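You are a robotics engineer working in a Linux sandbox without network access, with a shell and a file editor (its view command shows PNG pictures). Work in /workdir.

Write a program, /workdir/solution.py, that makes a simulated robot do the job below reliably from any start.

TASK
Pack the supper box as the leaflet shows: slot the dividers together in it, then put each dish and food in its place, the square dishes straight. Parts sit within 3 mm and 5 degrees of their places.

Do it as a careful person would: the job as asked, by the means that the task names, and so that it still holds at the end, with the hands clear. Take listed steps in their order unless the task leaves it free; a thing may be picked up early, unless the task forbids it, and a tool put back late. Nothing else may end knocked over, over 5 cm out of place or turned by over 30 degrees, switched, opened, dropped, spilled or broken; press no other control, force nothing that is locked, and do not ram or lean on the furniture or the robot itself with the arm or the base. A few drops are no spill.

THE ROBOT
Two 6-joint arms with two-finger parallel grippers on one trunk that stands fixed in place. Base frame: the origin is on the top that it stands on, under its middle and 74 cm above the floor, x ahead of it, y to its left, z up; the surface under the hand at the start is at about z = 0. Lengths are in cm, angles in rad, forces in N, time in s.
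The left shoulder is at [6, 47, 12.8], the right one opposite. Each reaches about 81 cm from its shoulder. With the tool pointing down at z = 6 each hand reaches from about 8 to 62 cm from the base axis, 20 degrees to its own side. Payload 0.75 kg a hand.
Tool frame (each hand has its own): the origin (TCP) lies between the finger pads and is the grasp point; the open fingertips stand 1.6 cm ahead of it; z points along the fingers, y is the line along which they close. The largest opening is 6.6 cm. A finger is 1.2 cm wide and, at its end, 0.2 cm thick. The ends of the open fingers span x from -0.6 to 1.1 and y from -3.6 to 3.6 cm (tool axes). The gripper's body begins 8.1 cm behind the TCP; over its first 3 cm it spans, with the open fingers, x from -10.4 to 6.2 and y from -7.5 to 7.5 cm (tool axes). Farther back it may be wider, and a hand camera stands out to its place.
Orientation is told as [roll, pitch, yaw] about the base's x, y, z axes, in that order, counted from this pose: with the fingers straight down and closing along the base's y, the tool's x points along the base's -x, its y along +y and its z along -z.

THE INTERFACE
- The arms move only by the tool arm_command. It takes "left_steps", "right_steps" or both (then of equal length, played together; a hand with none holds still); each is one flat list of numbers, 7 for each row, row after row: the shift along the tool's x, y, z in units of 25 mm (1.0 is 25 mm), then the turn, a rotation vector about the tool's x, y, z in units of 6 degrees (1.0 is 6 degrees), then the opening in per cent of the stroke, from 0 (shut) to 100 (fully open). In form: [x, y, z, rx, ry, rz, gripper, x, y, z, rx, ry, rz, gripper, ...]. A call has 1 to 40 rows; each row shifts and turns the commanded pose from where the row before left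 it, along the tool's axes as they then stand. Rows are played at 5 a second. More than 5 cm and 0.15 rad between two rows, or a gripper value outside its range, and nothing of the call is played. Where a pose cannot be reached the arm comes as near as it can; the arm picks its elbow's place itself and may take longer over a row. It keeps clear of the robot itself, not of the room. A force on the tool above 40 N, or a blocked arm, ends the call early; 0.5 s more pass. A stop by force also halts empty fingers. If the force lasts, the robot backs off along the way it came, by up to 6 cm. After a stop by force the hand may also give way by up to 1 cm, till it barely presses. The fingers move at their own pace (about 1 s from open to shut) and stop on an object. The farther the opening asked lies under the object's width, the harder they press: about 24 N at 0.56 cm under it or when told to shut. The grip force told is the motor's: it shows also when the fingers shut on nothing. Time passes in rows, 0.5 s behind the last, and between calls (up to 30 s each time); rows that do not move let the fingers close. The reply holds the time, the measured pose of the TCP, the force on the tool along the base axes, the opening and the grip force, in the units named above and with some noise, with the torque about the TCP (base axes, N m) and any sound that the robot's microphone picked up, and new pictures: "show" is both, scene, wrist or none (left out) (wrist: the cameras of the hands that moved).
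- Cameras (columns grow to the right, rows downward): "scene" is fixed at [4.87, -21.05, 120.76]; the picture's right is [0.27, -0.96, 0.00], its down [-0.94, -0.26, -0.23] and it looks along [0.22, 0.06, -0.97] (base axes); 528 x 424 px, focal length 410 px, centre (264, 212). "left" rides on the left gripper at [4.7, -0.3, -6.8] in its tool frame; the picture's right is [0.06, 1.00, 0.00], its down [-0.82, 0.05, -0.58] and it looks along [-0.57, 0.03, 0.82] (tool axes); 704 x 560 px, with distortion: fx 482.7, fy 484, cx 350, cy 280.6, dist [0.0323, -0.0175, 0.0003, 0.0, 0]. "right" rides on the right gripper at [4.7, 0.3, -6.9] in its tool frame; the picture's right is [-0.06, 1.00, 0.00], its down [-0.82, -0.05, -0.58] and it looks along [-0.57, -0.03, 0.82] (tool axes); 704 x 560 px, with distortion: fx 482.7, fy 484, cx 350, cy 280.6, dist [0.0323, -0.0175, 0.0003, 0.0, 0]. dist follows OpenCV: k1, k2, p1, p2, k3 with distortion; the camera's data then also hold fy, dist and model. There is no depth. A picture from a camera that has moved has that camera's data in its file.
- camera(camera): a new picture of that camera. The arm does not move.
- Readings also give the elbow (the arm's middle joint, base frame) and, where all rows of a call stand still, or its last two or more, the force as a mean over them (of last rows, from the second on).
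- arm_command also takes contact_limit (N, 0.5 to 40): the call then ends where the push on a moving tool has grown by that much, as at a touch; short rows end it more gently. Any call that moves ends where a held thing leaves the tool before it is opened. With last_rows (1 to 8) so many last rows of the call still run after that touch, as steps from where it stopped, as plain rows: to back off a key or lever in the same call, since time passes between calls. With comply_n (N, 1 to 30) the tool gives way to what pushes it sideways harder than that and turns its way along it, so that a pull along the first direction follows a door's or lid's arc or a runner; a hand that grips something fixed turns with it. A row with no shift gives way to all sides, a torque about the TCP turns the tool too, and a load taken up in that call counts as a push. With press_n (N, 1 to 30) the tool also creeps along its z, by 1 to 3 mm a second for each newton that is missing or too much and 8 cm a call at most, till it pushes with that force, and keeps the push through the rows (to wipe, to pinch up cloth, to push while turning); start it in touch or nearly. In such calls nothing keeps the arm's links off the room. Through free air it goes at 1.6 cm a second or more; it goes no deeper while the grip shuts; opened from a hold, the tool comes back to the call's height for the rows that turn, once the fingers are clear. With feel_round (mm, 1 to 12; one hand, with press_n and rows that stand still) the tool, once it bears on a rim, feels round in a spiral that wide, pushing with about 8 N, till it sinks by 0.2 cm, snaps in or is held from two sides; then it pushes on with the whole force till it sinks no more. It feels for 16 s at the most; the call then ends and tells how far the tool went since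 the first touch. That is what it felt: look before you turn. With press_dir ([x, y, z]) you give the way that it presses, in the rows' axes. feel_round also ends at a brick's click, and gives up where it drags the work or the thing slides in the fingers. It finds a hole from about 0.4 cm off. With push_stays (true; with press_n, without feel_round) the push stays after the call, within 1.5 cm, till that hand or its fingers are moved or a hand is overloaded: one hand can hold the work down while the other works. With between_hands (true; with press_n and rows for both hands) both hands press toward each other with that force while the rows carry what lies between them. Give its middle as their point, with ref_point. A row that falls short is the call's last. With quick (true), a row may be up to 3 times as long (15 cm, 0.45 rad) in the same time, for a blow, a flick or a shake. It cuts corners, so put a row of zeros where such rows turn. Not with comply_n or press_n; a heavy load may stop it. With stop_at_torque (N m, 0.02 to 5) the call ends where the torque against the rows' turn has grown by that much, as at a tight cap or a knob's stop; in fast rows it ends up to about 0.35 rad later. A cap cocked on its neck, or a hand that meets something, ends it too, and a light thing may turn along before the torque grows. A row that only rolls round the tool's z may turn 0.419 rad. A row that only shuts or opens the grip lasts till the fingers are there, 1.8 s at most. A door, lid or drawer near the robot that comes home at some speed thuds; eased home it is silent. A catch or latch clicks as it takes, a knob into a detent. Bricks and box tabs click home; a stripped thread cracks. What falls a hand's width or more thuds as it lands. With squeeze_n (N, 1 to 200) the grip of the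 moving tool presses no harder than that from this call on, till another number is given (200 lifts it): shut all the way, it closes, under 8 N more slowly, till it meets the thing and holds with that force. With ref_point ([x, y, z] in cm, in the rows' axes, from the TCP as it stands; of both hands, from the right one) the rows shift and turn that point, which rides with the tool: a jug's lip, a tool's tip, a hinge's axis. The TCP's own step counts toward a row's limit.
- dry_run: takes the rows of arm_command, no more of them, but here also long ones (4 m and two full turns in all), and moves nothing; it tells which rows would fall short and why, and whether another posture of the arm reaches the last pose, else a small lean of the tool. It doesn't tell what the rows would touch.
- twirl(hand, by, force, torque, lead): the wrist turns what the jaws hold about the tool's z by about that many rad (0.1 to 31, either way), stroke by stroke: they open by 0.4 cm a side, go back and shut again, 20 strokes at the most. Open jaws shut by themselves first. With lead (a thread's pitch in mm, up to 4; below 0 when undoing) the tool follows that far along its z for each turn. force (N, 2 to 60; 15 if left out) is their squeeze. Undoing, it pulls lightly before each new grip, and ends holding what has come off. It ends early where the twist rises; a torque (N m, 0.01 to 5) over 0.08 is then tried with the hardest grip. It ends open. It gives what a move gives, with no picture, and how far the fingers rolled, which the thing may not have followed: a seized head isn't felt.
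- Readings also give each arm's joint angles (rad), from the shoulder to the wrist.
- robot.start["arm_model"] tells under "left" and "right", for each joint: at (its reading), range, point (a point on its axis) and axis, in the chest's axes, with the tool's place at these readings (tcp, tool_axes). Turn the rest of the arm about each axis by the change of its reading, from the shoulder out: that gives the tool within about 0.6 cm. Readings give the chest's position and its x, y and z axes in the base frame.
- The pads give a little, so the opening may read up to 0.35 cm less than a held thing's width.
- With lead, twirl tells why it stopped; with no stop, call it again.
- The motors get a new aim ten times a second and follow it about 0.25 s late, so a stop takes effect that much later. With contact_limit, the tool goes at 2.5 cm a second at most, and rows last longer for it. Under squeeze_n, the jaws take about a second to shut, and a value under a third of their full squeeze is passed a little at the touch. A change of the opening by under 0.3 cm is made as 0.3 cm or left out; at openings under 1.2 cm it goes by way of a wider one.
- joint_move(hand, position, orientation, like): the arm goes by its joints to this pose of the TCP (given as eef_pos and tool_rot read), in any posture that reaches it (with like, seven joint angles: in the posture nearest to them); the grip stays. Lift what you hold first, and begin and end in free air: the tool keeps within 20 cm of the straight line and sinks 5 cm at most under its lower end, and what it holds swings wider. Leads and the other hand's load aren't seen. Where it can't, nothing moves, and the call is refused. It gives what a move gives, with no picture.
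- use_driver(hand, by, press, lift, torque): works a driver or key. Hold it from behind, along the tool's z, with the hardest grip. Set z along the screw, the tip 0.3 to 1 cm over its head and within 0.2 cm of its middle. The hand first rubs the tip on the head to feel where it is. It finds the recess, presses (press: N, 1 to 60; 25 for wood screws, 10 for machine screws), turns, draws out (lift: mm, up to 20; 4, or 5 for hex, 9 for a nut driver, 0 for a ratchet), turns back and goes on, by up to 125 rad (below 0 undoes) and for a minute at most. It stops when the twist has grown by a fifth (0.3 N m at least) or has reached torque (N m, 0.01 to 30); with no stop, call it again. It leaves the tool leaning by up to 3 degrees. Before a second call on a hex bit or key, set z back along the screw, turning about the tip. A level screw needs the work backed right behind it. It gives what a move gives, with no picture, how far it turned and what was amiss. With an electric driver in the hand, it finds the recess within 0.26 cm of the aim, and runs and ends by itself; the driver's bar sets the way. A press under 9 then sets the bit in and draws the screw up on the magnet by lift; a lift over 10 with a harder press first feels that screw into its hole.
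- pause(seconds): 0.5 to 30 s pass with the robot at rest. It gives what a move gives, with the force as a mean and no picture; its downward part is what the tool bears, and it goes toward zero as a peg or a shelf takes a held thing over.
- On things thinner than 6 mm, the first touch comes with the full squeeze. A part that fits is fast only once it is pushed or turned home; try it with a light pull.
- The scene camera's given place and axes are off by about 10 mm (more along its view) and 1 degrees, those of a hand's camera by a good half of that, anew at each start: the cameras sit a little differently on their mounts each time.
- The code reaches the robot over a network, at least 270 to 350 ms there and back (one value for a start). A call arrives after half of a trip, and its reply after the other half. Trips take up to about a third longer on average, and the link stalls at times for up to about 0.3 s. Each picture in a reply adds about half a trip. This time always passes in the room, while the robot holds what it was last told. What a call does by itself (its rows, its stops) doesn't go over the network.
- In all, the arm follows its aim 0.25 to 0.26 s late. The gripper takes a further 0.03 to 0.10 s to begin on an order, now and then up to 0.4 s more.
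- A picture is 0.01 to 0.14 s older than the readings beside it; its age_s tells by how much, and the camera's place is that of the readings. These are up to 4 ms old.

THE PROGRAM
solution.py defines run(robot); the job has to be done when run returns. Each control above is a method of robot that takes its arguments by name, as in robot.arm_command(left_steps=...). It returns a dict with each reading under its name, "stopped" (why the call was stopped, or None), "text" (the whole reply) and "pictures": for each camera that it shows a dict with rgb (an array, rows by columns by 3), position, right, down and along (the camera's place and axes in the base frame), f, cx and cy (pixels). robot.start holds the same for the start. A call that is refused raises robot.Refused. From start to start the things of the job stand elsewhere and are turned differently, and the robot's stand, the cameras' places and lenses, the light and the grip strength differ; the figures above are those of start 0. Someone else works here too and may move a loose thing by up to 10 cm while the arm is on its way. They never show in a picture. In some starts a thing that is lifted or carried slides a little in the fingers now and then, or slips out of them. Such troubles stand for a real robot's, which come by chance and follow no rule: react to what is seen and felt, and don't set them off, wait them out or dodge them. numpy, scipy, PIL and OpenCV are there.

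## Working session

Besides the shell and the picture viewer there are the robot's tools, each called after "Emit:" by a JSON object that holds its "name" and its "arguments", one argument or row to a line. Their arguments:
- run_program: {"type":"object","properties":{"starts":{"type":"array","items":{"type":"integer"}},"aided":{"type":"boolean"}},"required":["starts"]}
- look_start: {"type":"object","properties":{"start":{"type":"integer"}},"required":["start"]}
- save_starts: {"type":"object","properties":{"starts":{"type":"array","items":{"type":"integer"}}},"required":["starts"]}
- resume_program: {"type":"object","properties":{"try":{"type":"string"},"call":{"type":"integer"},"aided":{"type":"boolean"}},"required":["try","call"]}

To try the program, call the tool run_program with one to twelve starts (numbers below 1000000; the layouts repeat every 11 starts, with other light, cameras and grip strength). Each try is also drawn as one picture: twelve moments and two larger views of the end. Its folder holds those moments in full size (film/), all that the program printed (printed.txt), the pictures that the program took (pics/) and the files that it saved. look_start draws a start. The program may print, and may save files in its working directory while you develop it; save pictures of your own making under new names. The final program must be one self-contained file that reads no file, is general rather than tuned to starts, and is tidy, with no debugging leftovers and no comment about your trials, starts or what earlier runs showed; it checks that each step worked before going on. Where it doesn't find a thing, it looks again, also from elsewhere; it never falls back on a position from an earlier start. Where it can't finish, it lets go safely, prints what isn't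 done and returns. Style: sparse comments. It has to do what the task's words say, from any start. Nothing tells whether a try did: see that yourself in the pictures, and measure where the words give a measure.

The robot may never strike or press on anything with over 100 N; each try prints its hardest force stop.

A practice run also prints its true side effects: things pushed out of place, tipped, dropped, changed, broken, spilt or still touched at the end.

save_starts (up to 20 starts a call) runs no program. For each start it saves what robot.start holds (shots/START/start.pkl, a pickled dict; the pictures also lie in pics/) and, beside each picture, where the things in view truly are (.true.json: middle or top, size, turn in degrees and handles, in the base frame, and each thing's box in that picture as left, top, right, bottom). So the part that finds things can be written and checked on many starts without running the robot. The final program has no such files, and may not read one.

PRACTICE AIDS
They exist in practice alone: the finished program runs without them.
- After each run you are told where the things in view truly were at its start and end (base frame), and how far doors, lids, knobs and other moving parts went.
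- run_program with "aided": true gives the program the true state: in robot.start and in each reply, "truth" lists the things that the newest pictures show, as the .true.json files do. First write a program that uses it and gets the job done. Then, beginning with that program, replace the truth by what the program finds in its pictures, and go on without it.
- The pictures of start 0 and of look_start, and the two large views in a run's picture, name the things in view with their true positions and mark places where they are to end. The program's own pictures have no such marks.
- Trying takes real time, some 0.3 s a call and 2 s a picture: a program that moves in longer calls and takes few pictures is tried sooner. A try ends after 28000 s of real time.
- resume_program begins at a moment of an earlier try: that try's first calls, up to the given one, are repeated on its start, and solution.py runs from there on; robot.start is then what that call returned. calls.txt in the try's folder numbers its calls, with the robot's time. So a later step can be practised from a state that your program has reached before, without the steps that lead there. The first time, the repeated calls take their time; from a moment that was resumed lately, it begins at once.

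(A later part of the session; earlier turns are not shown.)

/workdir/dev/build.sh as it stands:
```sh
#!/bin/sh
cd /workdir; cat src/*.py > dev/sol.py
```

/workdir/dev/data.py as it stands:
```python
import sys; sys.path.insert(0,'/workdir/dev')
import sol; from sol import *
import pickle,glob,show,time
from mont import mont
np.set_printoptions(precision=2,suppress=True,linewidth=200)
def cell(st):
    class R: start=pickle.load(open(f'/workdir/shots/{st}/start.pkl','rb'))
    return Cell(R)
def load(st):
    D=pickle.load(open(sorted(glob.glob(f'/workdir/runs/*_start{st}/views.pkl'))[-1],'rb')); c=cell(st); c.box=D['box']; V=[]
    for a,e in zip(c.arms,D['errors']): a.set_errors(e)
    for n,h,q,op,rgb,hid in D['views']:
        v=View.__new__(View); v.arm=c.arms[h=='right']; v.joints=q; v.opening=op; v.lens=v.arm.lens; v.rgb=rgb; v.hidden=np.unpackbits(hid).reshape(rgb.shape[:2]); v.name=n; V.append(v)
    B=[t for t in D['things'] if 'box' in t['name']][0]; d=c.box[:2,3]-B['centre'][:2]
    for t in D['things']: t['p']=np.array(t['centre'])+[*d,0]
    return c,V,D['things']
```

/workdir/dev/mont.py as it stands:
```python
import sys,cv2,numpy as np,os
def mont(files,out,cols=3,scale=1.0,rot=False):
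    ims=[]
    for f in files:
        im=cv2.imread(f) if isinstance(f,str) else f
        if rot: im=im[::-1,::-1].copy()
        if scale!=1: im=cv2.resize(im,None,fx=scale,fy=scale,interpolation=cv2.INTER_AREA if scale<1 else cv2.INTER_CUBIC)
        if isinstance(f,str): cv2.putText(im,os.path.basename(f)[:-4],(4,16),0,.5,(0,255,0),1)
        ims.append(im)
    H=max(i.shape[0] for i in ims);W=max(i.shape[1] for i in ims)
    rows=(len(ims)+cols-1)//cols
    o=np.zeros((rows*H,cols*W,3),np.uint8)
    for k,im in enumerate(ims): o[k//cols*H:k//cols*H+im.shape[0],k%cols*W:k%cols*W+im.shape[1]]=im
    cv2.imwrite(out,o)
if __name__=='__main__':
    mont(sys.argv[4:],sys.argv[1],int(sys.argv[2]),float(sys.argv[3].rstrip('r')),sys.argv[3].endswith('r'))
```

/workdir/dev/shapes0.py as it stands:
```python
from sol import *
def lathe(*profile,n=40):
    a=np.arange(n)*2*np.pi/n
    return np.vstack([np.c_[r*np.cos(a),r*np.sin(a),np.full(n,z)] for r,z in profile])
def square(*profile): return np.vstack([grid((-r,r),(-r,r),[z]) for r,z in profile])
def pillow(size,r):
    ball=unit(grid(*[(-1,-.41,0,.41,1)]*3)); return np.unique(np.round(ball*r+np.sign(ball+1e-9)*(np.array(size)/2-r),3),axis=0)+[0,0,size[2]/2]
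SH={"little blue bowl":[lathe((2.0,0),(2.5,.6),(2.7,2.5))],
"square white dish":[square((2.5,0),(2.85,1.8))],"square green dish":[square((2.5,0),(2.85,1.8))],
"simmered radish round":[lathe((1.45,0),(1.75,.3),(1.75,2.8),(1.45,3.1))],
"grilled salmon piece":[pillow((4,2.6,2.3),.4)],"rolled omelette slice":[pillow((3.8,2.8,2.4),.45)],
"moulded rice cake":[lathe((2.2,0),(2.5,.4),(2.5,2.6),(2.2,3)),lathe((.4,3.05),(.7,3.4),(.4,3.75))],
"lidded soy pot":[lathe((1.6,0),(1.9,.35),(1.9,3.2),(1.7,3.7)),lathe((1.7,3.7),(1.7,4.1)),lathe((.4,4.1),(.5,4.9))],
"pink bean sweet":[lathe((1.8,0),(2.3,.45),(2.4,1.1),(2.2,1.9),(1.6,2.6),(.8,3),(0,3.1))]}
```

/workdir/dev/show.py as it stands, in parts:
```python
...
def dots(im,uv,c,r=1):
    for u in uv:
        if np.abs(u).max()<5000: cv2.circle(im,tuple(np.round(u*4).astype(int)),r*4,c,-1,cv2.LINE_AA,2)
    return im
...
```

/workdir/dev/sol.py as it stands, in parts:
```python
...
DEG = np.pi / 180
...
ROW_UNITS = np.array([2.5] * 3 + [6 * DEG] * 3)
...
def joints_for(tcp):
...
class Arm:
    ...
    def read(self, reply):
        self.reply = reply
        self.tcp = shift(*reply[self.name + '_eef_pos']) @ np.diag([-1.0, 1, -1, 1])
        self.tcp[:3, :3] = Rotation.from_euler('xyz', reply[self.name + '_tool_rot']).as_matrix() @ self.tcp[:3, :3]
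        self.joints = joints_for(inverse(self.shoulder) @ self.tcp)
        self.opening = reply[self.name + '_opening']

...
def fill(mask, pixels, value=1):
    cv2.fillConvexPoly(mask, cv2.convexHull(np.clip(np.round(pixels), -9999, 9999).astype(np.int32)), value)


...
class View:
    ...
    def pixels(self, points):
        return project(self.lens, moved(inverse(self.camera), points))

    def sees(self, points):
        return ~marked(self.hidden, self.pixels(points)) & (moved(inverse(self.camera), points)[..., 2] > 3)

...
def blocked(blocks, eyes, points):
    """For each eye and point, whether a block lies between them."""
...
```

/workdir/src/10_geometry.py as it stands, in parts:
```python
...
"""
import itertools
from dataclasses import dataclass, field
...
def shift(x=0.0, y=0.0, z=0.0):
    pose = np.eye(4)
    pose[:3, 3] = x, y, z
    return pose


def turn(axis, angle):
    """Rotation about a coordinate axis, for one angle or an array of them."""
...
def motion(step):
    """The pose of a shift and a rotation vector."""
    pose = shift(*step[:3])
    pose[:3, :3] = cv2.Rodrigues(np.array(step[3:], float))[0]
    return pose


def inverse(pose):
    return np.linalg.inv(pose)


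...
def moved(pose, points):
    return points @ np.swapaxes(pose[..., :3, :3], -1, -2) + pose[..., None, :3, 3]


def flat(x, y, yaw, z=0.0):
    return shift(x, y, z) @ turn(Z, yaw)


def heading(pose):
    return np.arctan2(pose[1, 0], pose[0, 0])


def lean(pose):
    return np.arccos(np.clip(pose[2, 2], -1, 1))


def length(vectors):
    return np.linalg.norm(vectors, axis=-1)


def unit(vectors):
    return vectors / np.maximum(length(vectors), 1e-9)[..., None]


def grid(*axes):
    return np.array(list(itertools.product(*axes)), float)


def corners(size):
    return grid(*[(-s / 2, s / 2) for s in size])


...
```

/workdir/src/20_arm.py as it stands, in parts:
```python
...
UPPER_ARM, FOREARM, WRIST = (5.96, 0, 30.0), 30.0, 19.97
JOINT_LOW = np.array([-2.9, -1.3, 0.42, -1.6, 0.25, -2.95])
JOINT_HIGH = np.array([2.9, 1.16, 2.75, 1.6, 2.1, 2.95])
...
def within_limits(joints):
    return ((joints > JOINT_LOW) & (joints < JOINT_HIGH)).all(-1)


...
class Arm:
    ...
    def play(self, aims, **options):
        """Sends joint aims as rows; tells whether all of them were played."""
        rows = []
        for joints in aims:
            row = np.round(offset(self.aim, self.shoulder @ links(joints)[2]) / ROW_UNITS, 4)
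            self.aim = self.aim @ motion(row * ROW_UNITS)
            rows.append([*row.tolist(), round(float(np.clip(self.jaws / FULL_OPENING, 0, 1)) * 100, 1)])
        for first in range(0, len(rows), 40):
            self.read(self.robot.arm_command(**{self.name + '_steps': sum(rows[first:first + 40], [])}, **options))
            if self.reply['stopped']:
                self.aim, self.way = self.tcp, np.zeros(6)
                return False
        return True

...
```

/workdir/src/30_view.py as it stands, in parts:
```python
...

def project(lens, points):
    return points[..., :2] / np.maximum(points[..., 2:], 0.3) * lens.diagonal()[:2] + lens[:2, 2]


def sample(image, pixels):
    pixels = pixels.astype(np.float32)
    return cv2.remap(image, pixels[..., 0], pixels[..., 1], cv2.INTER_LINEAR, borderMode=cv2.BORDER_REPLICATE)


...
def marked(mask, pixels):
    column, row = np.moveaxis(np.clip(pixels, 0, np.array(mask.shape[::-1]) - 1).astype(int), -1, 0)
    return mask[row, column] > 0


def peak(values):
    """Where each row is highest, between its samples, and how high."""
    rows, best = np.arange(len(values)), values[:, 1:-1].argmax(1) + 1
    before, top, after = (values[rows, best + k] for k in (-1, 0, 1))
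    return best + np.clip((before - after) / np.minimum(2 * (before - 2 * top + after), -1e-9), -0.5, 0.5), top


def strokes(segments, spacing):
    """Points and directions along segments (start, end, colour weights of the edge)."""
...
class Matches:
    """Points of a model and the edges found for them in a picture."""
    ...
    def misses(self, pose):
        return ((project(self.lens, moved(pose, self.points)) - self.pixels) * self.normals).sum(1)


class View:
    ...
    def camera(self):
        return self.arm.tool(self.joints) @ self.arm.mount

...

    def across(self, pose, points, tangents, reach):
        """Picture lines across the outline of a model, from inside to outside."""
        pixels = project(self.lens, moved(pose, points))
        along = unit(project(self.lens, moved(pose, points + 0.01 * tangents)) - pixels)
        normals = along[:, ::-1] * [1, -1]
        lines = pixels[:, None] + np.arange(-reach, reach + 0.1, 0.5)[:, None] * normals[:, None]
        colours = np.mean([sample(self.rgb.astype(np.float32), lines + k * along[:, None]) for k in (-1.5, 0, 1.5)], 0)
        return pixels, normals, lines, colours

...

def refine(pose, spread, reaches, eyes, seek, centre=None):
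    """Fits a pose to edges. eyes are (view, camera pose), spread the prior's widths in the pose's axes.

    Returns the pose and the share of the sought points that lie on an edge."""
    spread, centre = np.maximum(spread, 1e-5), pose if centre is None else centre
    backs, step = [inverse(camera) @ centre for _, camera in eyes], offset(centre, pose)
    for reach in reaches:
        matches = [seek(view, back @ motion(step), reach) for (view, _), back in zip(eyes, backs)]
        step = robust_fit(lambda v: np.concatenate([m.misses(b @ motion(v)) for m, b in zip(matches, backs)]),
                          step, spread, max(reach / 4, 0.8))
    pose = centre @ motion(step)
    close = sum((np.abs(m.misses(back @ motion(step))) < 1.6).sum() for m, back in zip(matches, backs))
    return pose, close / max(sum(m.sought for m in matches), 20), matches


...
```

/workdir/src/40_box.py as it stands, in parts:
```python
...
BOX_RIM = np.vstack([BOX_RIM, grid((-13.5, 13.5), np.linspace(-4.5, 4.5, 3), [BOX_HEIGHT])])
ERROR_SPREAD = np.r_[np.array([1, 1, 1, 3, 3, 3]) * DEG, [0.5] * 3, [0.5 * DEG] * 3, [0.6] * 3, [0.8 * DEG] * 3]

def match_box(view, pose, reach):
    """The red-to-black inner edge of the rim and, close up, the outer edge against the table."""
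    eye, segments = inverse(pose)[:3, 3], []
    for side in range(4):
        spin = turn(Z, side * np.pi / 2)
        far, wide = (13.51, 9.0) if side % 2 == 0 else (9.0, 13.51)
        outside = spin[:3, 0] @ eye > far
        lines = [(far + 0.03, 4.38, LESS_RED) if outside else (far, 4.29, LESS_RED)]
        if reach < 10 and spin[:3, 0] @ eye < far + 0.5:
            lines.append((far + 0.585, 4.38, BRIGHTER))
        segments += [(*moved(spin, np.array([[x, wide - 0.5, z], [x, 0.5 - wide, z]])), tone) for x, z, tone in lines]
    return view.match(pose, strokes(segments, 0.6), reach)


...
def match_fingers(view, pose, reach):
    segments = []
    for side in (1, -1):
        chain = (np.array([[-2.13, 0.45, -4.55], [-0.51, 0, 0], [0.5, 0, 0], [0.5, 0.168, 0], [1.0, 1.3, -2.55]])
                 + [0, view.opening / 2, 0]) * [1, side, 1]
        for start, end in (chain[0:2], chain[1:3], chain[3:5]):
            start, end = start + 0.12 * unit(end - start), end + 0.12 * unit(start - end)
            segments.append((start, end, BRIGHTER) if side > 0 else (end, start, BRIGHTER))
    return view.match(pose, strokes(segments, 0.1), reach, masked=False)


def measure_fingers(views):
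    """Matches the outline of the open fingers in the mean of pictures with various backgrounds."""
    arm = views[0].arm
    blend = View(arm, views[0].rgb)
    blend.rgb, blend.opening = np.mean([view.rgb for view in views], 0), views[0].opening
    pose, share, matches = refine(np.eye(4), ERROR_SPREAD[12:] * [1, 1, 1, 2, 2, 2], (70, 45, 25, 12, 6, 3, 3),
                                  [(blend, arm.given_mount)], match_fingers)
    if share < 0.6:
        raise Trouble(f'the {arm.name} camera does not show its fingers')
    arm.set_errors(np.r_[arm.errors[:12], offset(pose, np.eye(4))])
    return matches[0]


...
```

View /workdir/w/b.png

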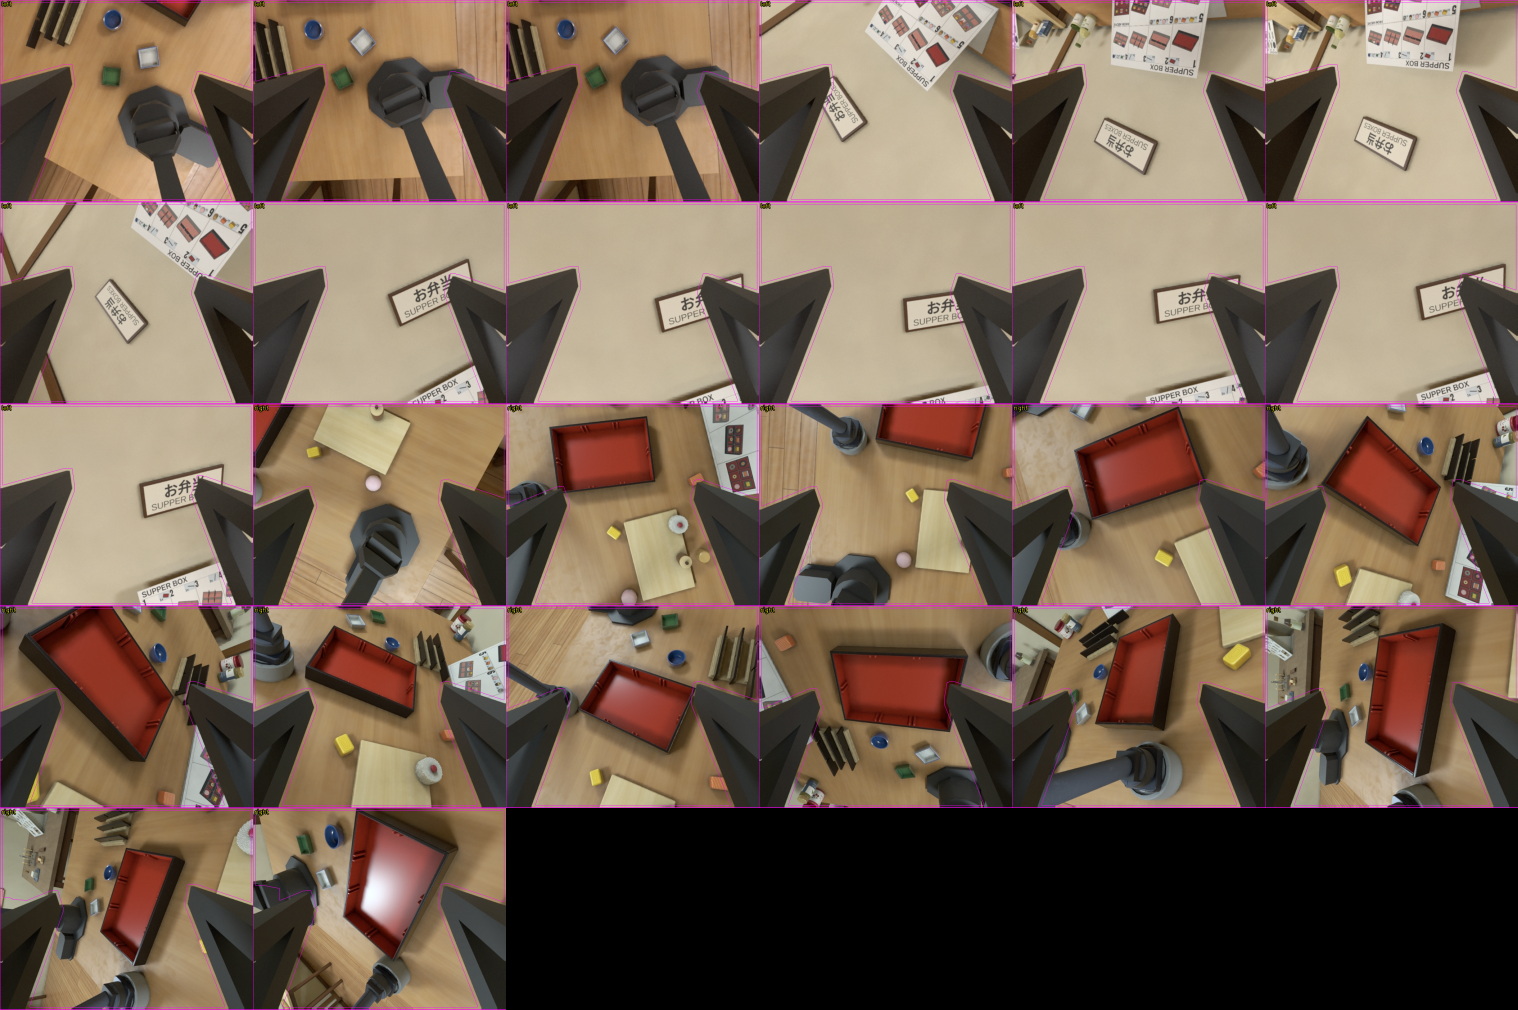

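```bash
cd /workdir && cat > /tmp/a.py <<'E'
exec(open('/workdir/dev/data.py').read())
import rec
L=rec.load('/workdir/runs/013_start8/rec.pkl'); c=cell(8); a=c.arms[0]; aim=a.tcp
for n,(nm,k,r) in enumerate(L[1:42]):
    if 'left_steps' not in k: continue
    rows=np.reshape(k['left_steps'],(-1,7))
    for row in rows: aim=aim@motion(row[:6]*ROW_UNITS)
    a.read(r)
    if len(rows)>1: print(n+1,len(rows),joints_for(inverse(a.shoulder)@aim),np.array(r['left_joint angles']),r['stopped'],[l for l in r['text'].split('\n') if not l.startswith(('left_','right_','time','chest'))])
E
python3 /tmp/a.py
```

```text
2 15 [ 2.32 -0.79  1.39  0.41  3.05  0.82] [ 0.77 -0.8   0.    1.39  0.07  2.01  2.71] None ["left joints allow a turn about the tool's z of: [5.934, -0.349]"]
4 38 [-1.12  0.09  0.77  0.36  1.78  2.24] [ 1.18 -0.84  0.    1.35  0.11  2.19  2.63] None ['left hand out of reach, approached as far as the arm can: row 5 (row 5: joint 5 at its end (1 is at the shoulder); short by 1.7 cm and 0.14 rad)', "left joints allow a turn about the tool's z of: [5.585, -0.349]"]
6 5 [-1.62 -0.03  0.8   0.53  2.07  2.4 ] [ 1.2  -0.84  0.    1.35  0.1   2.2   2.62] None ['left hand out of reach, approached as far as the arm can: row 1 (row 1: joint 5 at its end (1 is at the shoulder); short by 3.5 cm and 0.087 rad)', "left joints allow a turn about the tool's z of: [5.585, -0.349]"]
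8 30 [-0.   -0.54  2.01 -0.    1.45 -0.  ] [ 1.31 -0.81  0.    1.41 -0.03  2.09  2.94] None ['left hand out of reach, approached as far as the arm can: row 3 (row 3: joint 6 at its end (1 is at the shoulder); short by 0.8 cm and 0.052 rad)', "left joints allow a turn about the tool's z of: [6.283, -0.349]"]
37 15 [-0.23  0.08  1.45 -0.49  1.88  1.48] [ 2.09 -1.39  0.    1.78 -0.98  1.79  1.32] None ["left joints allow a turn about the tool's z of: [4.363, -1.745]"]
39 16 [-0.96 -0.61  1.93  0.02  1.    2.6 ] [ 2.44 -1.18  0.    1.46 -1.28  2.19  0.79] None ['left hand out of reach, approached as far as the arm can: row 5 (row 5: joint 5 at its end (1 is at the shoulder); short by 0.7 cm and 0.07 rad)', "left joints allow a turn about the tool's z of: [3.84, -2.269]"]
41 9 [-1.76 -1.11  2.27  0.59  0.96  2.86] [ 2.43 -1.16  0.    1.41 -1.29  2.2   0.69] None ['left hand out of reach, approached as far as the arm can: row 1 (row 1: joint 5 at its end (1 is at the shoulder); short by 1.2 cm and 0.07 rad)', "left joints allow a turn about the tool's z of: [3.665, -2.269]"]
```

```bash
cd /workdir && python3 - <<'E'
import re
p='src/20_arm.py'; s=open(p).read()
s=s.replace('''    return ((joints > JOINT_LOW) & (joints < JOINT_HIGH)).all(-1)
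''','''    """Whether the joints are in range and the wrist is well off the waist's axis."""
    shoulder, elbow = joints[..., 1], joints[..., 2]
    reach = UPPER_ARM[0] * np.cos(shoulder) + UPPER_ARM[2] * np.sin(shoulder) + FOREARM * np.sin(shoulder + elbow)
    return ((joints > JOINT_LOW) & (joints < JOINT_HIGH)).all(-1) & (reach > 8)
''')
s=s.replace("if self.reply['stopped']:","if self.reply['stopped'] or 'out of reach' in self.reply['text']:")
open(p,'w').write(s)
E
dev/build.sh; cat > /tmp/a.py <<'E'
exec(open('/workdir/dev/data.py').read())
from shapes0 import *
import collections
SH["square white dish"]+=[square((2.85,1.8)),square((2.6,1.8))]
SH["long divider"]=[corners((26.8,.6,2))+[0,0,2.6]]
SH["short divider"]=[corners((17.8,.6,2))+[0,0,2.6]]
S=collections.defaultdict(list); rng=np.random.default_rng(0)
for st in range(11):
    c,V,T=load(st); ref={}
    if st==8: V=[v for v in V if v.arm.name=='right']
    for a in {v.arm for v in V}:
        f=[]
        for v in V:
            if v.arm is a and v.name=='cal':
                P=grid(np.arange(5,55,2),np.arange(-55,50,2),[0]); P=P[v.sees(P)]; u=v.pixels(P).astype(int); f.append(v.rgb[u[:,1],u[:,0]]+1.)
        f=np.vstack(f); g=np.median(f[:,1]); ref[a]=np.array([150,110,72])/(g*np.median(f/f[:,1:2],0))
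    for v in V:
        F=cv2.cvtColor((cv2.GaussianBlur(v.rgb.astype(np.float32),(0,0),1.2)*ref[v.arm]/150).astype(np.float32),cv2.COLOR_RGB2HSV); F[...,0]=(F[...,0]+60)%360-60; used=v.hidden.copy()
        for t in T:
            if t['name'] in SH:
                pose=flat(*t['p'][:2],t['yaw']*DEG,t['foot_top_z'][0]); parts=SH[t['name']]
                if not v.sees(t['p'][None])[0]: continue
                ms=[]
                for P in parts:
                    m=np.zeros_like(v.hidden); fill(m,v.pixels(moved(pose,P))); ms.append(m)
                used|=cv2.dilate(ms[0],np.ones((25,25)))
                if t['tilt'] or (v.name!=t['name'] and not('divider' in v.name and 'divider' in t['name'])): continue
                for k,m in enumerate(ms):
                    m=m.copy()
                    for o in ms[k+1:]: m[o>0]=0
                    m=cv2.erode(m&(1-v.hidden),np.ones((7,7) if 'white' not in t['name'] else (3,3))); f=F[m>0]
                    if len(f)>20: S[t['name']+str(k)].append(f[rng.choice(len(f),200)])
            elif 'board' in t['name']: B=t
            else:
                P=moved(flat(*t['p'][:2],t['yaw']*DEG,t['p'][2]),corners(np.array(t['size'])+1))
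                if (moved(inverse(v.camera),P)[:,2]>1).all(): fill(used,v.pixels(P))
                if 'box' in t['name'] and v.name=='cal':
                    P=moved(c.box,grid(np.linspace(-8,8,9),np.linspace(-4,4,5),[2])); u=v.pixels(P[v.sees(P)]).astype(int); S['box'].append(F[u[:,1],u[:,0]])
                if 'leaflet' in t['name']:
                    P=moved(flat(*t['p'][:2],t['yaw']*DEG)@shift(0,-9.6,0.2)@turn(X,62*DEG),grid(np.linspace(-19,19,19),[2,13,27],[0])); u=v.pixels(P[v.sees(P)]).astype(int); S['leaflet'].append(F[u[:,1],u[:,0]])
        m=np.zeros_like(used); P=moved(flat(*B['p'][:2],B['yaw']*DEG,1.2),corners([23,15,0]))
        if (moved(inverse(v.camera),P)[:,2]>1).all():
            fill(m,v.pixels(P)); f=F[(m>0)&(used==0)]
            if len(f)>2000: S['board'].append(f[rng.choice(len(f),200)])
            used|=cv2.dilate(m,np.ones((45,45)))
        P=grid(np.arange(12,55,1),np.arange(-38,38,1),[0]); P=P[v.sees(P)]; u=v.pixels(P).astype(int); u=u[used[u[:,1],u[:,0]]==0]
        if len(u)>100: u=u[rng.choice(len(u),60)]; S['table'].append(F[u[:,1],u[:,0]])
for n,f in S.items():
    f=np.vstack(f); q=np.percentile(f,[3,15,50,85,97],0); print('%-24s'%n,np.round(q[:,0]),q[:,1],q[:,2])
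E
python3 /tmp/a.py
```

```text
box                      [2. 6. 7. 8. 8.] [0.56 0.76 0.81 0.84 0.85] [0.83 0.93 1.03 1.15 1.26]
leaflet                  [-23.  18.  32. 216. 270.] [0.   0.01 0.03 0.09 0.23] [0.8  1.13 1.37 1.56 1.68]
table                    [26. 28. 30. 31. 31.] [0.32 0.45 0.53 0.57 0.61] [0.63 0.89 1.11 1.27 1.39]
board                    [36. 38. 39. 42. 57.] [0.21 0.28 0.34 0.38 0.41] [1.17 1.31 1.47 1.59 1.7 ]
rolled omelette slice0   [34. 38. 47. 50. 56.] [0.35 0.63 0.73 0.79 0.86] [0.68 0.99 1.55 1.74 1.92]
pink bean sweet0         [-28. -16.  -6.  11. 229.] [0.06 0.13 0.18 0.27 0.44] [0.84 1.11 1.49 1.72 1.81]
moulded rice cake0       [  8.  28.  40.  61. 116.] [0.01 0.02 0.04 0.11 0.36] [0.83 1.11 1.44 1.55 1.63]
moulded rice cake1       [-8. -5. -3. -2. -0.] [0.26 0.45 0.61 0.67 0.69] [0.86 0.99 1.13 1.26 1.41]
lidded soy pot0          [22. 24. 26. 31. 35.] [0.42 0.51 0.6  0.69 0.76] [0.38 0.49 0.66 0.85 1.09]
lidded soy pot1          [33. 36. 38. 40. 42.] [0.28 0.32 0.37 0.42 0.49] [0.92 1.12 1.38 1.56 1.71]
lidded soy pot2          [15. 18. 26. 35. 39.] [0.26 0.33 0.41 0.55 0.66] [0.3  0.43 0.56 0.95 1.28]
grilled salmon piece0    [18. 19. 21. 22. 23.] [0.47 0.57 0.67 0.72 0.78] [0.78 1.08 1.43 1.58 1.72]
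simmered radish round0   [31. 32. 36. 37. 42.] [0.1  0.48 0.53 0.65 0.75] [0.68 0.85 1.31 1.51 1.61]
little blue bowl0        [-19. 220. 222. 230. 267.] [0.18 0.31 0.58 0.75 0.82] [0.18 0.29 0.51 0.74 0.98]
square white dish1       [-23.  24. 225. 232. 265.] [0.03 0.11 0.29 0.43 0.5 ] [0.45 0.73 0.91 1.11 1.26]
square white dish2       [ 31.  40.  56. 219. 231.] [0.01 0.01 0.04 0.11 0.29] [0.58 0.86 1.15 1.35 1.42]
square white dish0       [ 21.  26.  27.  29. 228.] [0.09 0.18 0.21 0.31 0.53] [0.59 0.73 0.93 1.1  1.18]
square green dish0       [ 34.  62. 109. 120. 125.] [0.17 0.32 0.39 0.49 0.62] [0.23 0.36 0.55 0.78 0.99]
long divider0            [17. 22. 27. 32. 35.] [0.27 0.37 0.47 0.6  0.71] [0.13 0.17 0.24 0.45 0.63]
short divider0           [16. 21. 28. 33. 35.] [0.23 0.35 0.45 0.66 0.75] [0.14 0.18 0.24 0.42 0.69]
```

```bash
cd /workdir && python3 - <<'E'
p='src/30_view.py'; s=open(p).read()
a=s.index('    def across(self'); b=s.index('def refine(')
s=s[:a]+'''    def match(self, pose, points, tangents, reach, strength, masked=True):
        """Seeks edges across the outline of a model whose pose is given in the camera's frame.

        strength rates the places on lines that run outward across it; an edge rates over 1."""
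        pixels = project(self.lens, moved(pose, points))
        along = unit(project(self.lens, moved(pose, points + 0.01 * tangents)) - pixels)
        normals = along[:, ::-1] * [1, -1]
        lines = pixels[:, None] + np.arange(-reach - 1.5, reach + 1.6, 0.5)[:, None] * normals[:, None]
        colours = np.mean([sample(self.rgb, lines + k * along[:, None]) for k in (-1.5, -0.5, 0.5, 1.5)], 0)
        rating = strength(lines, colours)
        sought = (moved(pose, points)[:, 2] > 2) & (pixels > 5).all(1) & (pixels < np.subtract(self.arm.size, 6)).all(1)
        if masked:
            rating[marked(self.hidden, lines[:, 2:-2])] = 0
            sought &= ~marked(self.hidden, pixels)
        place, top = peak(rating)
        good = sought & (top > 1)
        found = pixels + (place[:, None] / 2 - reach - 0.5) * normals
        return Matches(self.lens, points[good], found[good], normals[good], sought.sum())

    def match_segments(self, pose, segments, spacing, reach, masked=True):
        """Matches straight edges (start, end, the colour weights that rise across it)."""
        points, tangents, weights = strokes(segments, spacing)

        def strength(_, colours):
            signal = ((102 * (colours / 255) ** 2.2 if reach <= 6 else colours / 8) * weights[:, None]).sum(2)
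            return signal[:, 4:] - signal[:, :-4]

        return self.match(pose, points, tangents, reach, strength, masked)


'''+s[b:]
s=s.replace('''def project(lens''','''@functools.lru_cache(60)
def tint(view, colour):
    """How well each pixel fits a range of hue, saturation and value, from 0 to 1."""
    smooth = cv2.GaussianBlur(view.rgb * np.float32(view.arm.gain), (0, 0), 1.2)
    hue, saturation, value = cv2.split(cv2.cvtColor(smooth, cv2.COLOR_RGB2HSV))
    fit = 1
    for channel, (low, high), soft in zip(((hue + 60) % 360 - 60, saturation, value), colour, (3, 0.08, 0.2)):
        fit = fit * np.clip(0.5 + np.minimum(channel - low, high - channel) / soft, 0, 1)
    return fit


def project(lens''',1)
open(p,'w').write(s)
p='src/40_box.py'; s=open(p).read()
s=s.replace("view.match(pose, strokes(segments, 0.6), reach)","view.match_segments(pose, segments, 0.6, reach)")
s=s.replace("view.match(pose, strokes(segments, 0.1), reach, masked=False)","view.match_segments(pose, segments, 0.1, reach, masked=False)")
s=s.replace("np.mean([view.rgb for view in views], 0)","np.mean([view.rgb for view in views], 0, np.float32)")
s+='''

def balance(views):
    """Sets a camera's colour gains so that the table has its usual colour."""
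    points = grid(np.arange(5, 55, 2), np.arange(-55, 50, 2), [0])
    colours = 1.0 + np.vstack([sample(view.rgb, view.pixels(points[view.sees(points)])[None])[0]
                               for view in views if view.sees(points).any()])
    views[0].arm.gain = TABLE_COLOUR / (np.median(colours[:, 1]) * np.median(colours / colours[:, 1:2], 0))
'''
s=s.replace("ERROR_SPREAD = ","TABLE_COLOUR = np.array([1, 0.733, 0.48])\nERROR_SPREAD = ")
open(p,'w').write(s)
p='src/10_geometry.py'; s=open(p).read()
s=s.replace("import itertools","import functools\nimport itertools")
open(p,'w').write(s)
E
cat > src/50_things.py <<'E'

# ---------------------------------------------------------------- things

ANY = (-999, 999)
BLUE, GREEN, YELLOW = ((205, 270), (0.2, 2), ANY), ((52, 160), (0.2, 2), ANY), ((37, 60), (0.5, 2), (0.6, 9))
WHITE, PINK, RED = (ANY, (-1, 0.24), (0.6, 9)), ((-40, 16), (0.09, 0.42), (0.7, 9)), ((-20, 4), (0.4, 2), ANY)
ORANGE, OCHRE = ((13, 24.5), (0.42, 2), (0.85, 9)), ((32.5, 41), (0.44, 0.75), (0.7, 9))
BROWN, CREAM, BLACK = ((12, 28), (0.25, 2), (0.25, 0.95)), ((34, 46), (0.2, 0.5), (0.85, 9)), (ANY, ANY, (-1, 0.45))


def lathe(*profile):
    """A round body from its radii at some heights."""
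    angles = np.arange(40) * np.pi / 20
    return np.vstack([np.c_[r * np.cos(angles), r * np.sin(angles), np.full(40, z)] for r, z in profile])


def square(*profile):
    return np.vstack([grid((-r, r), (-r, r), [z]) for r, z in profile])


def pillow(size, radius=0.0):
    ball = unit(grid(*[(0, 0.41, 1)] * 3)[1:]) * radius + np.array(size) / 2 - radius
    return np.unique(np.vstack([ball * signs for signs in corners((2, 2, 2))]), axis=0) + [0, 0, size[2] / 2]


class Kind:
    """A shape made of convex, coloured parts, with its origin in the middle of its bounds."""

    def __init__(self, name, period, parts, rolls=(0, 90, 180)):
        points = np.vstack([part for part, _ in parts])
        self.name, self.period, self.size = name, period * DEG, np.ptp(points, axis=0)
        self.parts = [(part - [0, 0, self.size[2] / 2], colour) for part, colour in parts]
        self.points = np.vstack([part for part, _ in self.parts])
        self.radius = length(self.points).max()
        self.rolls = rolls

    def resting(self, attitude, x=0.0, y=0.0, floor=0.0):
        return shift(x, y, floor - moved(attitude, self.points)[:, 2].min()) @ attitude

    def attitudes(self):
        for roll in self.rolls:
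            span = self.period if roll % 180 == 0 else 2 * np.pi
            for yaw in np.arange(0, max(span - 0.01, 0.01), 15 * DEG):
                yield self.resting(turn(Z, yaw) @ turn(X, roll * DEG))

    def outline(self, pose, count, blocks=()):
        """Points, tangents and part numbers of the edges seen from the origin of the pose's frame."""
        pieces, fronts = [], []
        for k in np.argsort([length(moved(pose, part).mean(0)) for part, _ in self.parts]):
            part = self.parts[k][0]
            pixels = project(np.eye(3), moved(pose, part))
            ring = cv2.convexHull(np.float32(pixels * 500), returnPoints=False)[:, 0]
            starts, runs = part[ring], np.roll(part[ring], -1, 0) - part[ring]
            ends = np.cumsum(length(runs))
            places = np.arange(0.5 * self.radius / count, ends[-1], 2 * np.pi * self.radius / count)
            side = np.searchsorted(ends, places)
            points = starts[side] + runs[side] + (places - ends[side])[:, None] * unit(runs[side])
            rays, seen = unit(moved(pose, points)), np.ones(len(points), bool)
            for planes in fronts:
                seen &= (rays @ planes.T).min(1) < -0.003
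            fronts.append(unit(np.cross(moved(pose, starts), moved(pose, starts + runs))))
            pieces.append((points[seen], unit(runs[side])[seen], np.full(seen.sum(), k)))
        points, tangents, parts = map(np.concatenate, zip(*pieces))
        seen = ~blocked(blocks, np.zeros((1, 3)), moved(pose, points))
        return points[seen], tangents[seen], parts[seen]

    def tints(self, view, pixels, parts):
        """How well the pixels, a row for each point, have the colour of that point's part."""
        fit = np.zeros(pixels.shape[:2], np.float32)
        for k in np.unique(parts):
            fit[parts == k] = sample(tint(view, self.parts[k][1]), pixels[parts == k])
        return fit

    def match(self, view, pose, reach, blocks=()):
        points, tangents, parts = self.outline(pose, 70, blocks)

        def strength(lines, colours):
            step = colours[:, 4:] - colours[:, :-4]
            rise = length(2 * step - step.mean(2, keepdims=True)) / 7
            fall = (self.tints(view, lines[:, 2:-2] - 2.5 * (lines[:, 3:-1] - lines[:, 1:-3]), parts)
                    - self.tints(view, lines[:, 2:-2] + 2.5 * (lines[:, 3:-1] - lines[:, 1:-3]), parts))
            return np.sqrt(rise) * (1 + fall * (0.8 if reach > 3 else 0.3))

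        return view.match(pose, points, tangents, reach, strength)

    def contrast(self, views, pose, steps, blocks=()):
        """For each shift of the pose, how much more the inside has the right colours than the outside."""
        total, count = 0, 0
        for view in views:
            back = inverse(view.camera)
            points, tangents, parts = self.outline(back @ pose, 28, [(back @ at, half) for at, half in blocks])
            points, tangents = moved(back @ pose, points), tangents @ (back @ pose)[:3, :3].T
            pixels = project(view.lens, points[:, None] + steps @ back[:3, :3].T)
            outward = (unit(np.cross(tangents, points))[:, :2] * 0.28 * view.lens[0, 0] / points[:, 2:])[:, None]
            seen = ~marked(view.hidden, pixels)
            fall = self.tints(view, pixels - outward, parts) - self.tints(view, pixels + outward, parts)
            total, count = total + (fall * seen).sum(0), count + np.maximum(seen.sum(0), 0.6 * len(points))
        return total / np.maximum(count, 1)

    def fit(self, views, pose, spread, reaches, blocks=(), centre=None):
        def seek(view, seen_pose, reach):
            back = inverse(view.camera)
            return self.match(view, seen_pose, reach, [(back @ at, half) for at, half in blocks])

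        return refine(pose, spread, reaches, [(view, view.camera) for view in views], seek, centre)[:2]


BOWL = Kind('blue bowl', 0, [(lathe((2.0, 0), (2.5, 0.6), (2.7, 2.5)), BLUE)])
WHITE_DISH = Kind('white dish', 90, [(square((2.5, 0), (2.85, 1.8)), WHITE), (square((2.85, 1.8)), BLUE),
                                     (square((2.6, 1.81)), WHITE)])
GREEN_DISH = Kind('green dish', 90, [(square((2.5, 0), (2.85, 1.8)), GREEN)])
RADISH = Kind('radish', 0, [(lathe((1.45, 0), (1.75, 0.3), (1.75, 2.8), (1.45, 3.1)), OCHRE)], (0, 90))
SALMON = Kind('salmon', 180, [(pillow((4, 2.6, 2.3), 0.4), ORANGE)], (0, 90))
OMELETTE = Kind('omelette', 180, [(pillow((3.8, 2.8, 2.4), 0.45), YELLOW)], (0, 90))
RICE = Kind('rice cake', 0, [(lathe((2.2, 0), (2.5, 0.4), (2.5, 2.6), (2.2, 3)), WHITE),
                             (lathe((0.4, 3.05), (0.7, 3.4), (0.4, 3.75)), RED)])
POT = Kind('soy pot', 0, [(lathe((1.6, 0), (1.9, 0.35), (1.9, 3.2), (1.7, 3.7)), BROWN),
                          (lathe((1.7, 3.7), (1.7, 4.1)), CREAM), (lathe((0.4, 4.1), (0.5, 4.9)), BROWN)], (0, 90))
SWEET = Kind('bean sweet', 0, [(lathe((1.8, 0), (2.3, 0.45), (2.4, 1.1), (2.2, 1.9), (1.6, 2.6), (0.8, 3), (0.1, 3.1)),
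                                PINK)], (0, 180))
E
dev/build.sh; cat >> dev/data.py <<'E'
KINDS={"little blue bowl":BOWL,"square white dish":WHITE_DISH,"square green dish":GREEN_DISH,"simmered radish round":RADISH,"grilled salmon piece":SALMON,"rolled omelette slice":OMELETTE,"moulded rice cake":RICE,"lidded soy pot":POT,"pink bean sweet":SWEET}
_load=load
def load(st):
    c,V,T=_load(st)
    if st==8 and np.abs(c.arms[0].errors[:6]).max()==0: V=[v for v in V if v.arm.name=='right']
    for a in {v.arm for v in V}: balance([v for v in V if v.arm is a and v.name=='cal'])
    return c,V,T
def crop(v,kind,pose,size=150,draw=True,reach=3):
    u=v.pixels(pose[None,:3,3])[0]; r=(kind.radius+.6)*483/length(v.camera[:3,3]-pose[:3,3]); k=size/2/r
    M=np.array([[k,0,size/2-k*u[0]],[0,k,size/2-k*u[1]]]); im=cv2.warpAffine(v.rgb[...,::-1],M,(size,size),flags=cv2.INTER_CUBIC)
    if draw:
        p=inverse(v.camera)@pose; P,_,_=kind.outline(p,70); f=lambda q:q@M[:,:2].T+M[:,2]
        show.dots(im,f(project(v.lens,moved(p,P))),(255,255,0))
        m=kind.match(v,p,reach); e=np.abs(m.misses(p)); show.dots(im,f(m.pixels[e>1.6]),(0,0,255))
    return im
E
cat > /tmp/a.py <<'E'
exec(open('/workdir/dev/data.py').read())
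import collections
rows=collections.defaultdict(list); err=collections.defaultdict(list)
steps=grid(np.arange(-2,2.1,.25),np.arange(-2,2.1,.25),(0,1.2))
for st in range(11):
    c,V,T=load(st)
    for n,K in KINDS.items():
        t=[t for t in T if t['name']==n]; vs=[v for v in V if v.name==n]
        if not vs: continue
        t=t[0]; t0=time.time(); H=[]
        for att in K.attitudes():
            p=shift(*t['p'][:2]+[.6,-.7])@att; s=K.contrast(vs,p,steps); H.append((s.max(),shift(*steps[s.argmax()])@p))
        H.sort(key=lambda h:-h[0]); t1=time.time()
        pose,share=K.fit(vs,H[0][1],[1,1,1,.3,.3,.3 if K.period else 0],(10,6,3,3)); t2=time.time()
        d=pose[:3,3]-t['p']; dy=((heading(pose)-t['yaw']*DEG+K.period/2)%K.period-K.period/2)/DEG if K.period else 0
        err[n].append([*d,dy,lean(pose)/DEG-t['tilt'],share,H[0][0]])
        if st in(0,1,2,3,4): rows[n]+=[crop(v,K,pose) for v in (vs*2)[:2]]
for n in KINDS:
    e=np.array(err[n]); print(n,'mean',e.mean(0),'sd',e.std(0),'max',np.abs(e).max(0)[:5],'min',e.min(0)[5:])
print(t1-t0,t2-t1)
mont(sum([rows[n] for n in KINDS],[]),'/workdir/w/a.png',10)
E
time OMP_NUM_THREADS=1 python3 /tmp/a.py
```

```text
little blue bowl mean [-0.06 -0.06  0.02  0.    2.88  0.64  0.8 ] sd [0.15 0.1  0.09 0.   2.12 0.05 0.02] max [0.43 0.23 0.19 0.   8.31] min [0.56 0.77]
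square white dish mean [ 0.   -0.1   0.03 -0.24 35.52  0.79  0.54] sd [ 0.15  0.08  0.14  1.02 69.19  0.11  0.04] max [  0.31   0.27   0.38   2.95 173.93] min [0.49 0.46]
square green dish mean [-0.09 -0.09  0.1   0.14 71.72  0.63  0.59] sd [ 0.18  0.1   0.19  0.85 84.52  0.1   0.05] max [  0.39   0.28   0.47   1.6  176.58] min [0.54 0.52]
simmered radish round mean [0.21 0.01 0.07 0.   1.41 0.89 0.68] sd [0.12 0.07 0.08 0.   1.09 0.1  0.14] max [0.37 0.18 0.22 0.   3.2 ] min [0.69 0.43]
grilled salmon piece mean [ 0.15  0.05  0.03 -0.33 50.31  0.89  0.89] sd [ 0.08  0.09  0.06  1.96 45.7   0.12  0.06] max [  0.34   0.23   0.12   6.2  100.36] min [0.63 0.81]
rolled omelette slice mean [ 0.15  0.03  0.16  0.01 58.54  0.79  0.8 ] sd [ 0.16  0.07  0.15  0.72 43.26  0.16  0.11] max [  0.5    0.15   0.46   1.46 101.71] min [0.59 0.63]
moulded rice cake mean [ 0.06 -0.03 -0.01  0.   78.58  0.49  0.76] sd [ 0.1   0.13  0.29  0.   81.9   0.06  0.07] max [  0.25   0.31   0.44   0.   173.01] min [0.42 0.62]
lidded soy pot mean [0.23 0.03 0.04 0.   0.75 0.63 0.57] sd [0.09 0.08 0.1  0.   1.73 0.08 0.13] max [0.39 0.16 0.19 0.   3.35] min [0.5  0.34]
pink bean sweet mean [ 0.18  0.02  0.16  0.   22.33  0.88  0.8 ] sd [ 0.11  0.09  0.23  0.   45.96  0.09  0.12] max [  0.38   0.16   0.55   0.   167.67] min [0.69 0.51]
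0.03128337860107422 0.016711711883544922
real	0m14.694s
user	0m14.196s
sys	0m0.489s
```

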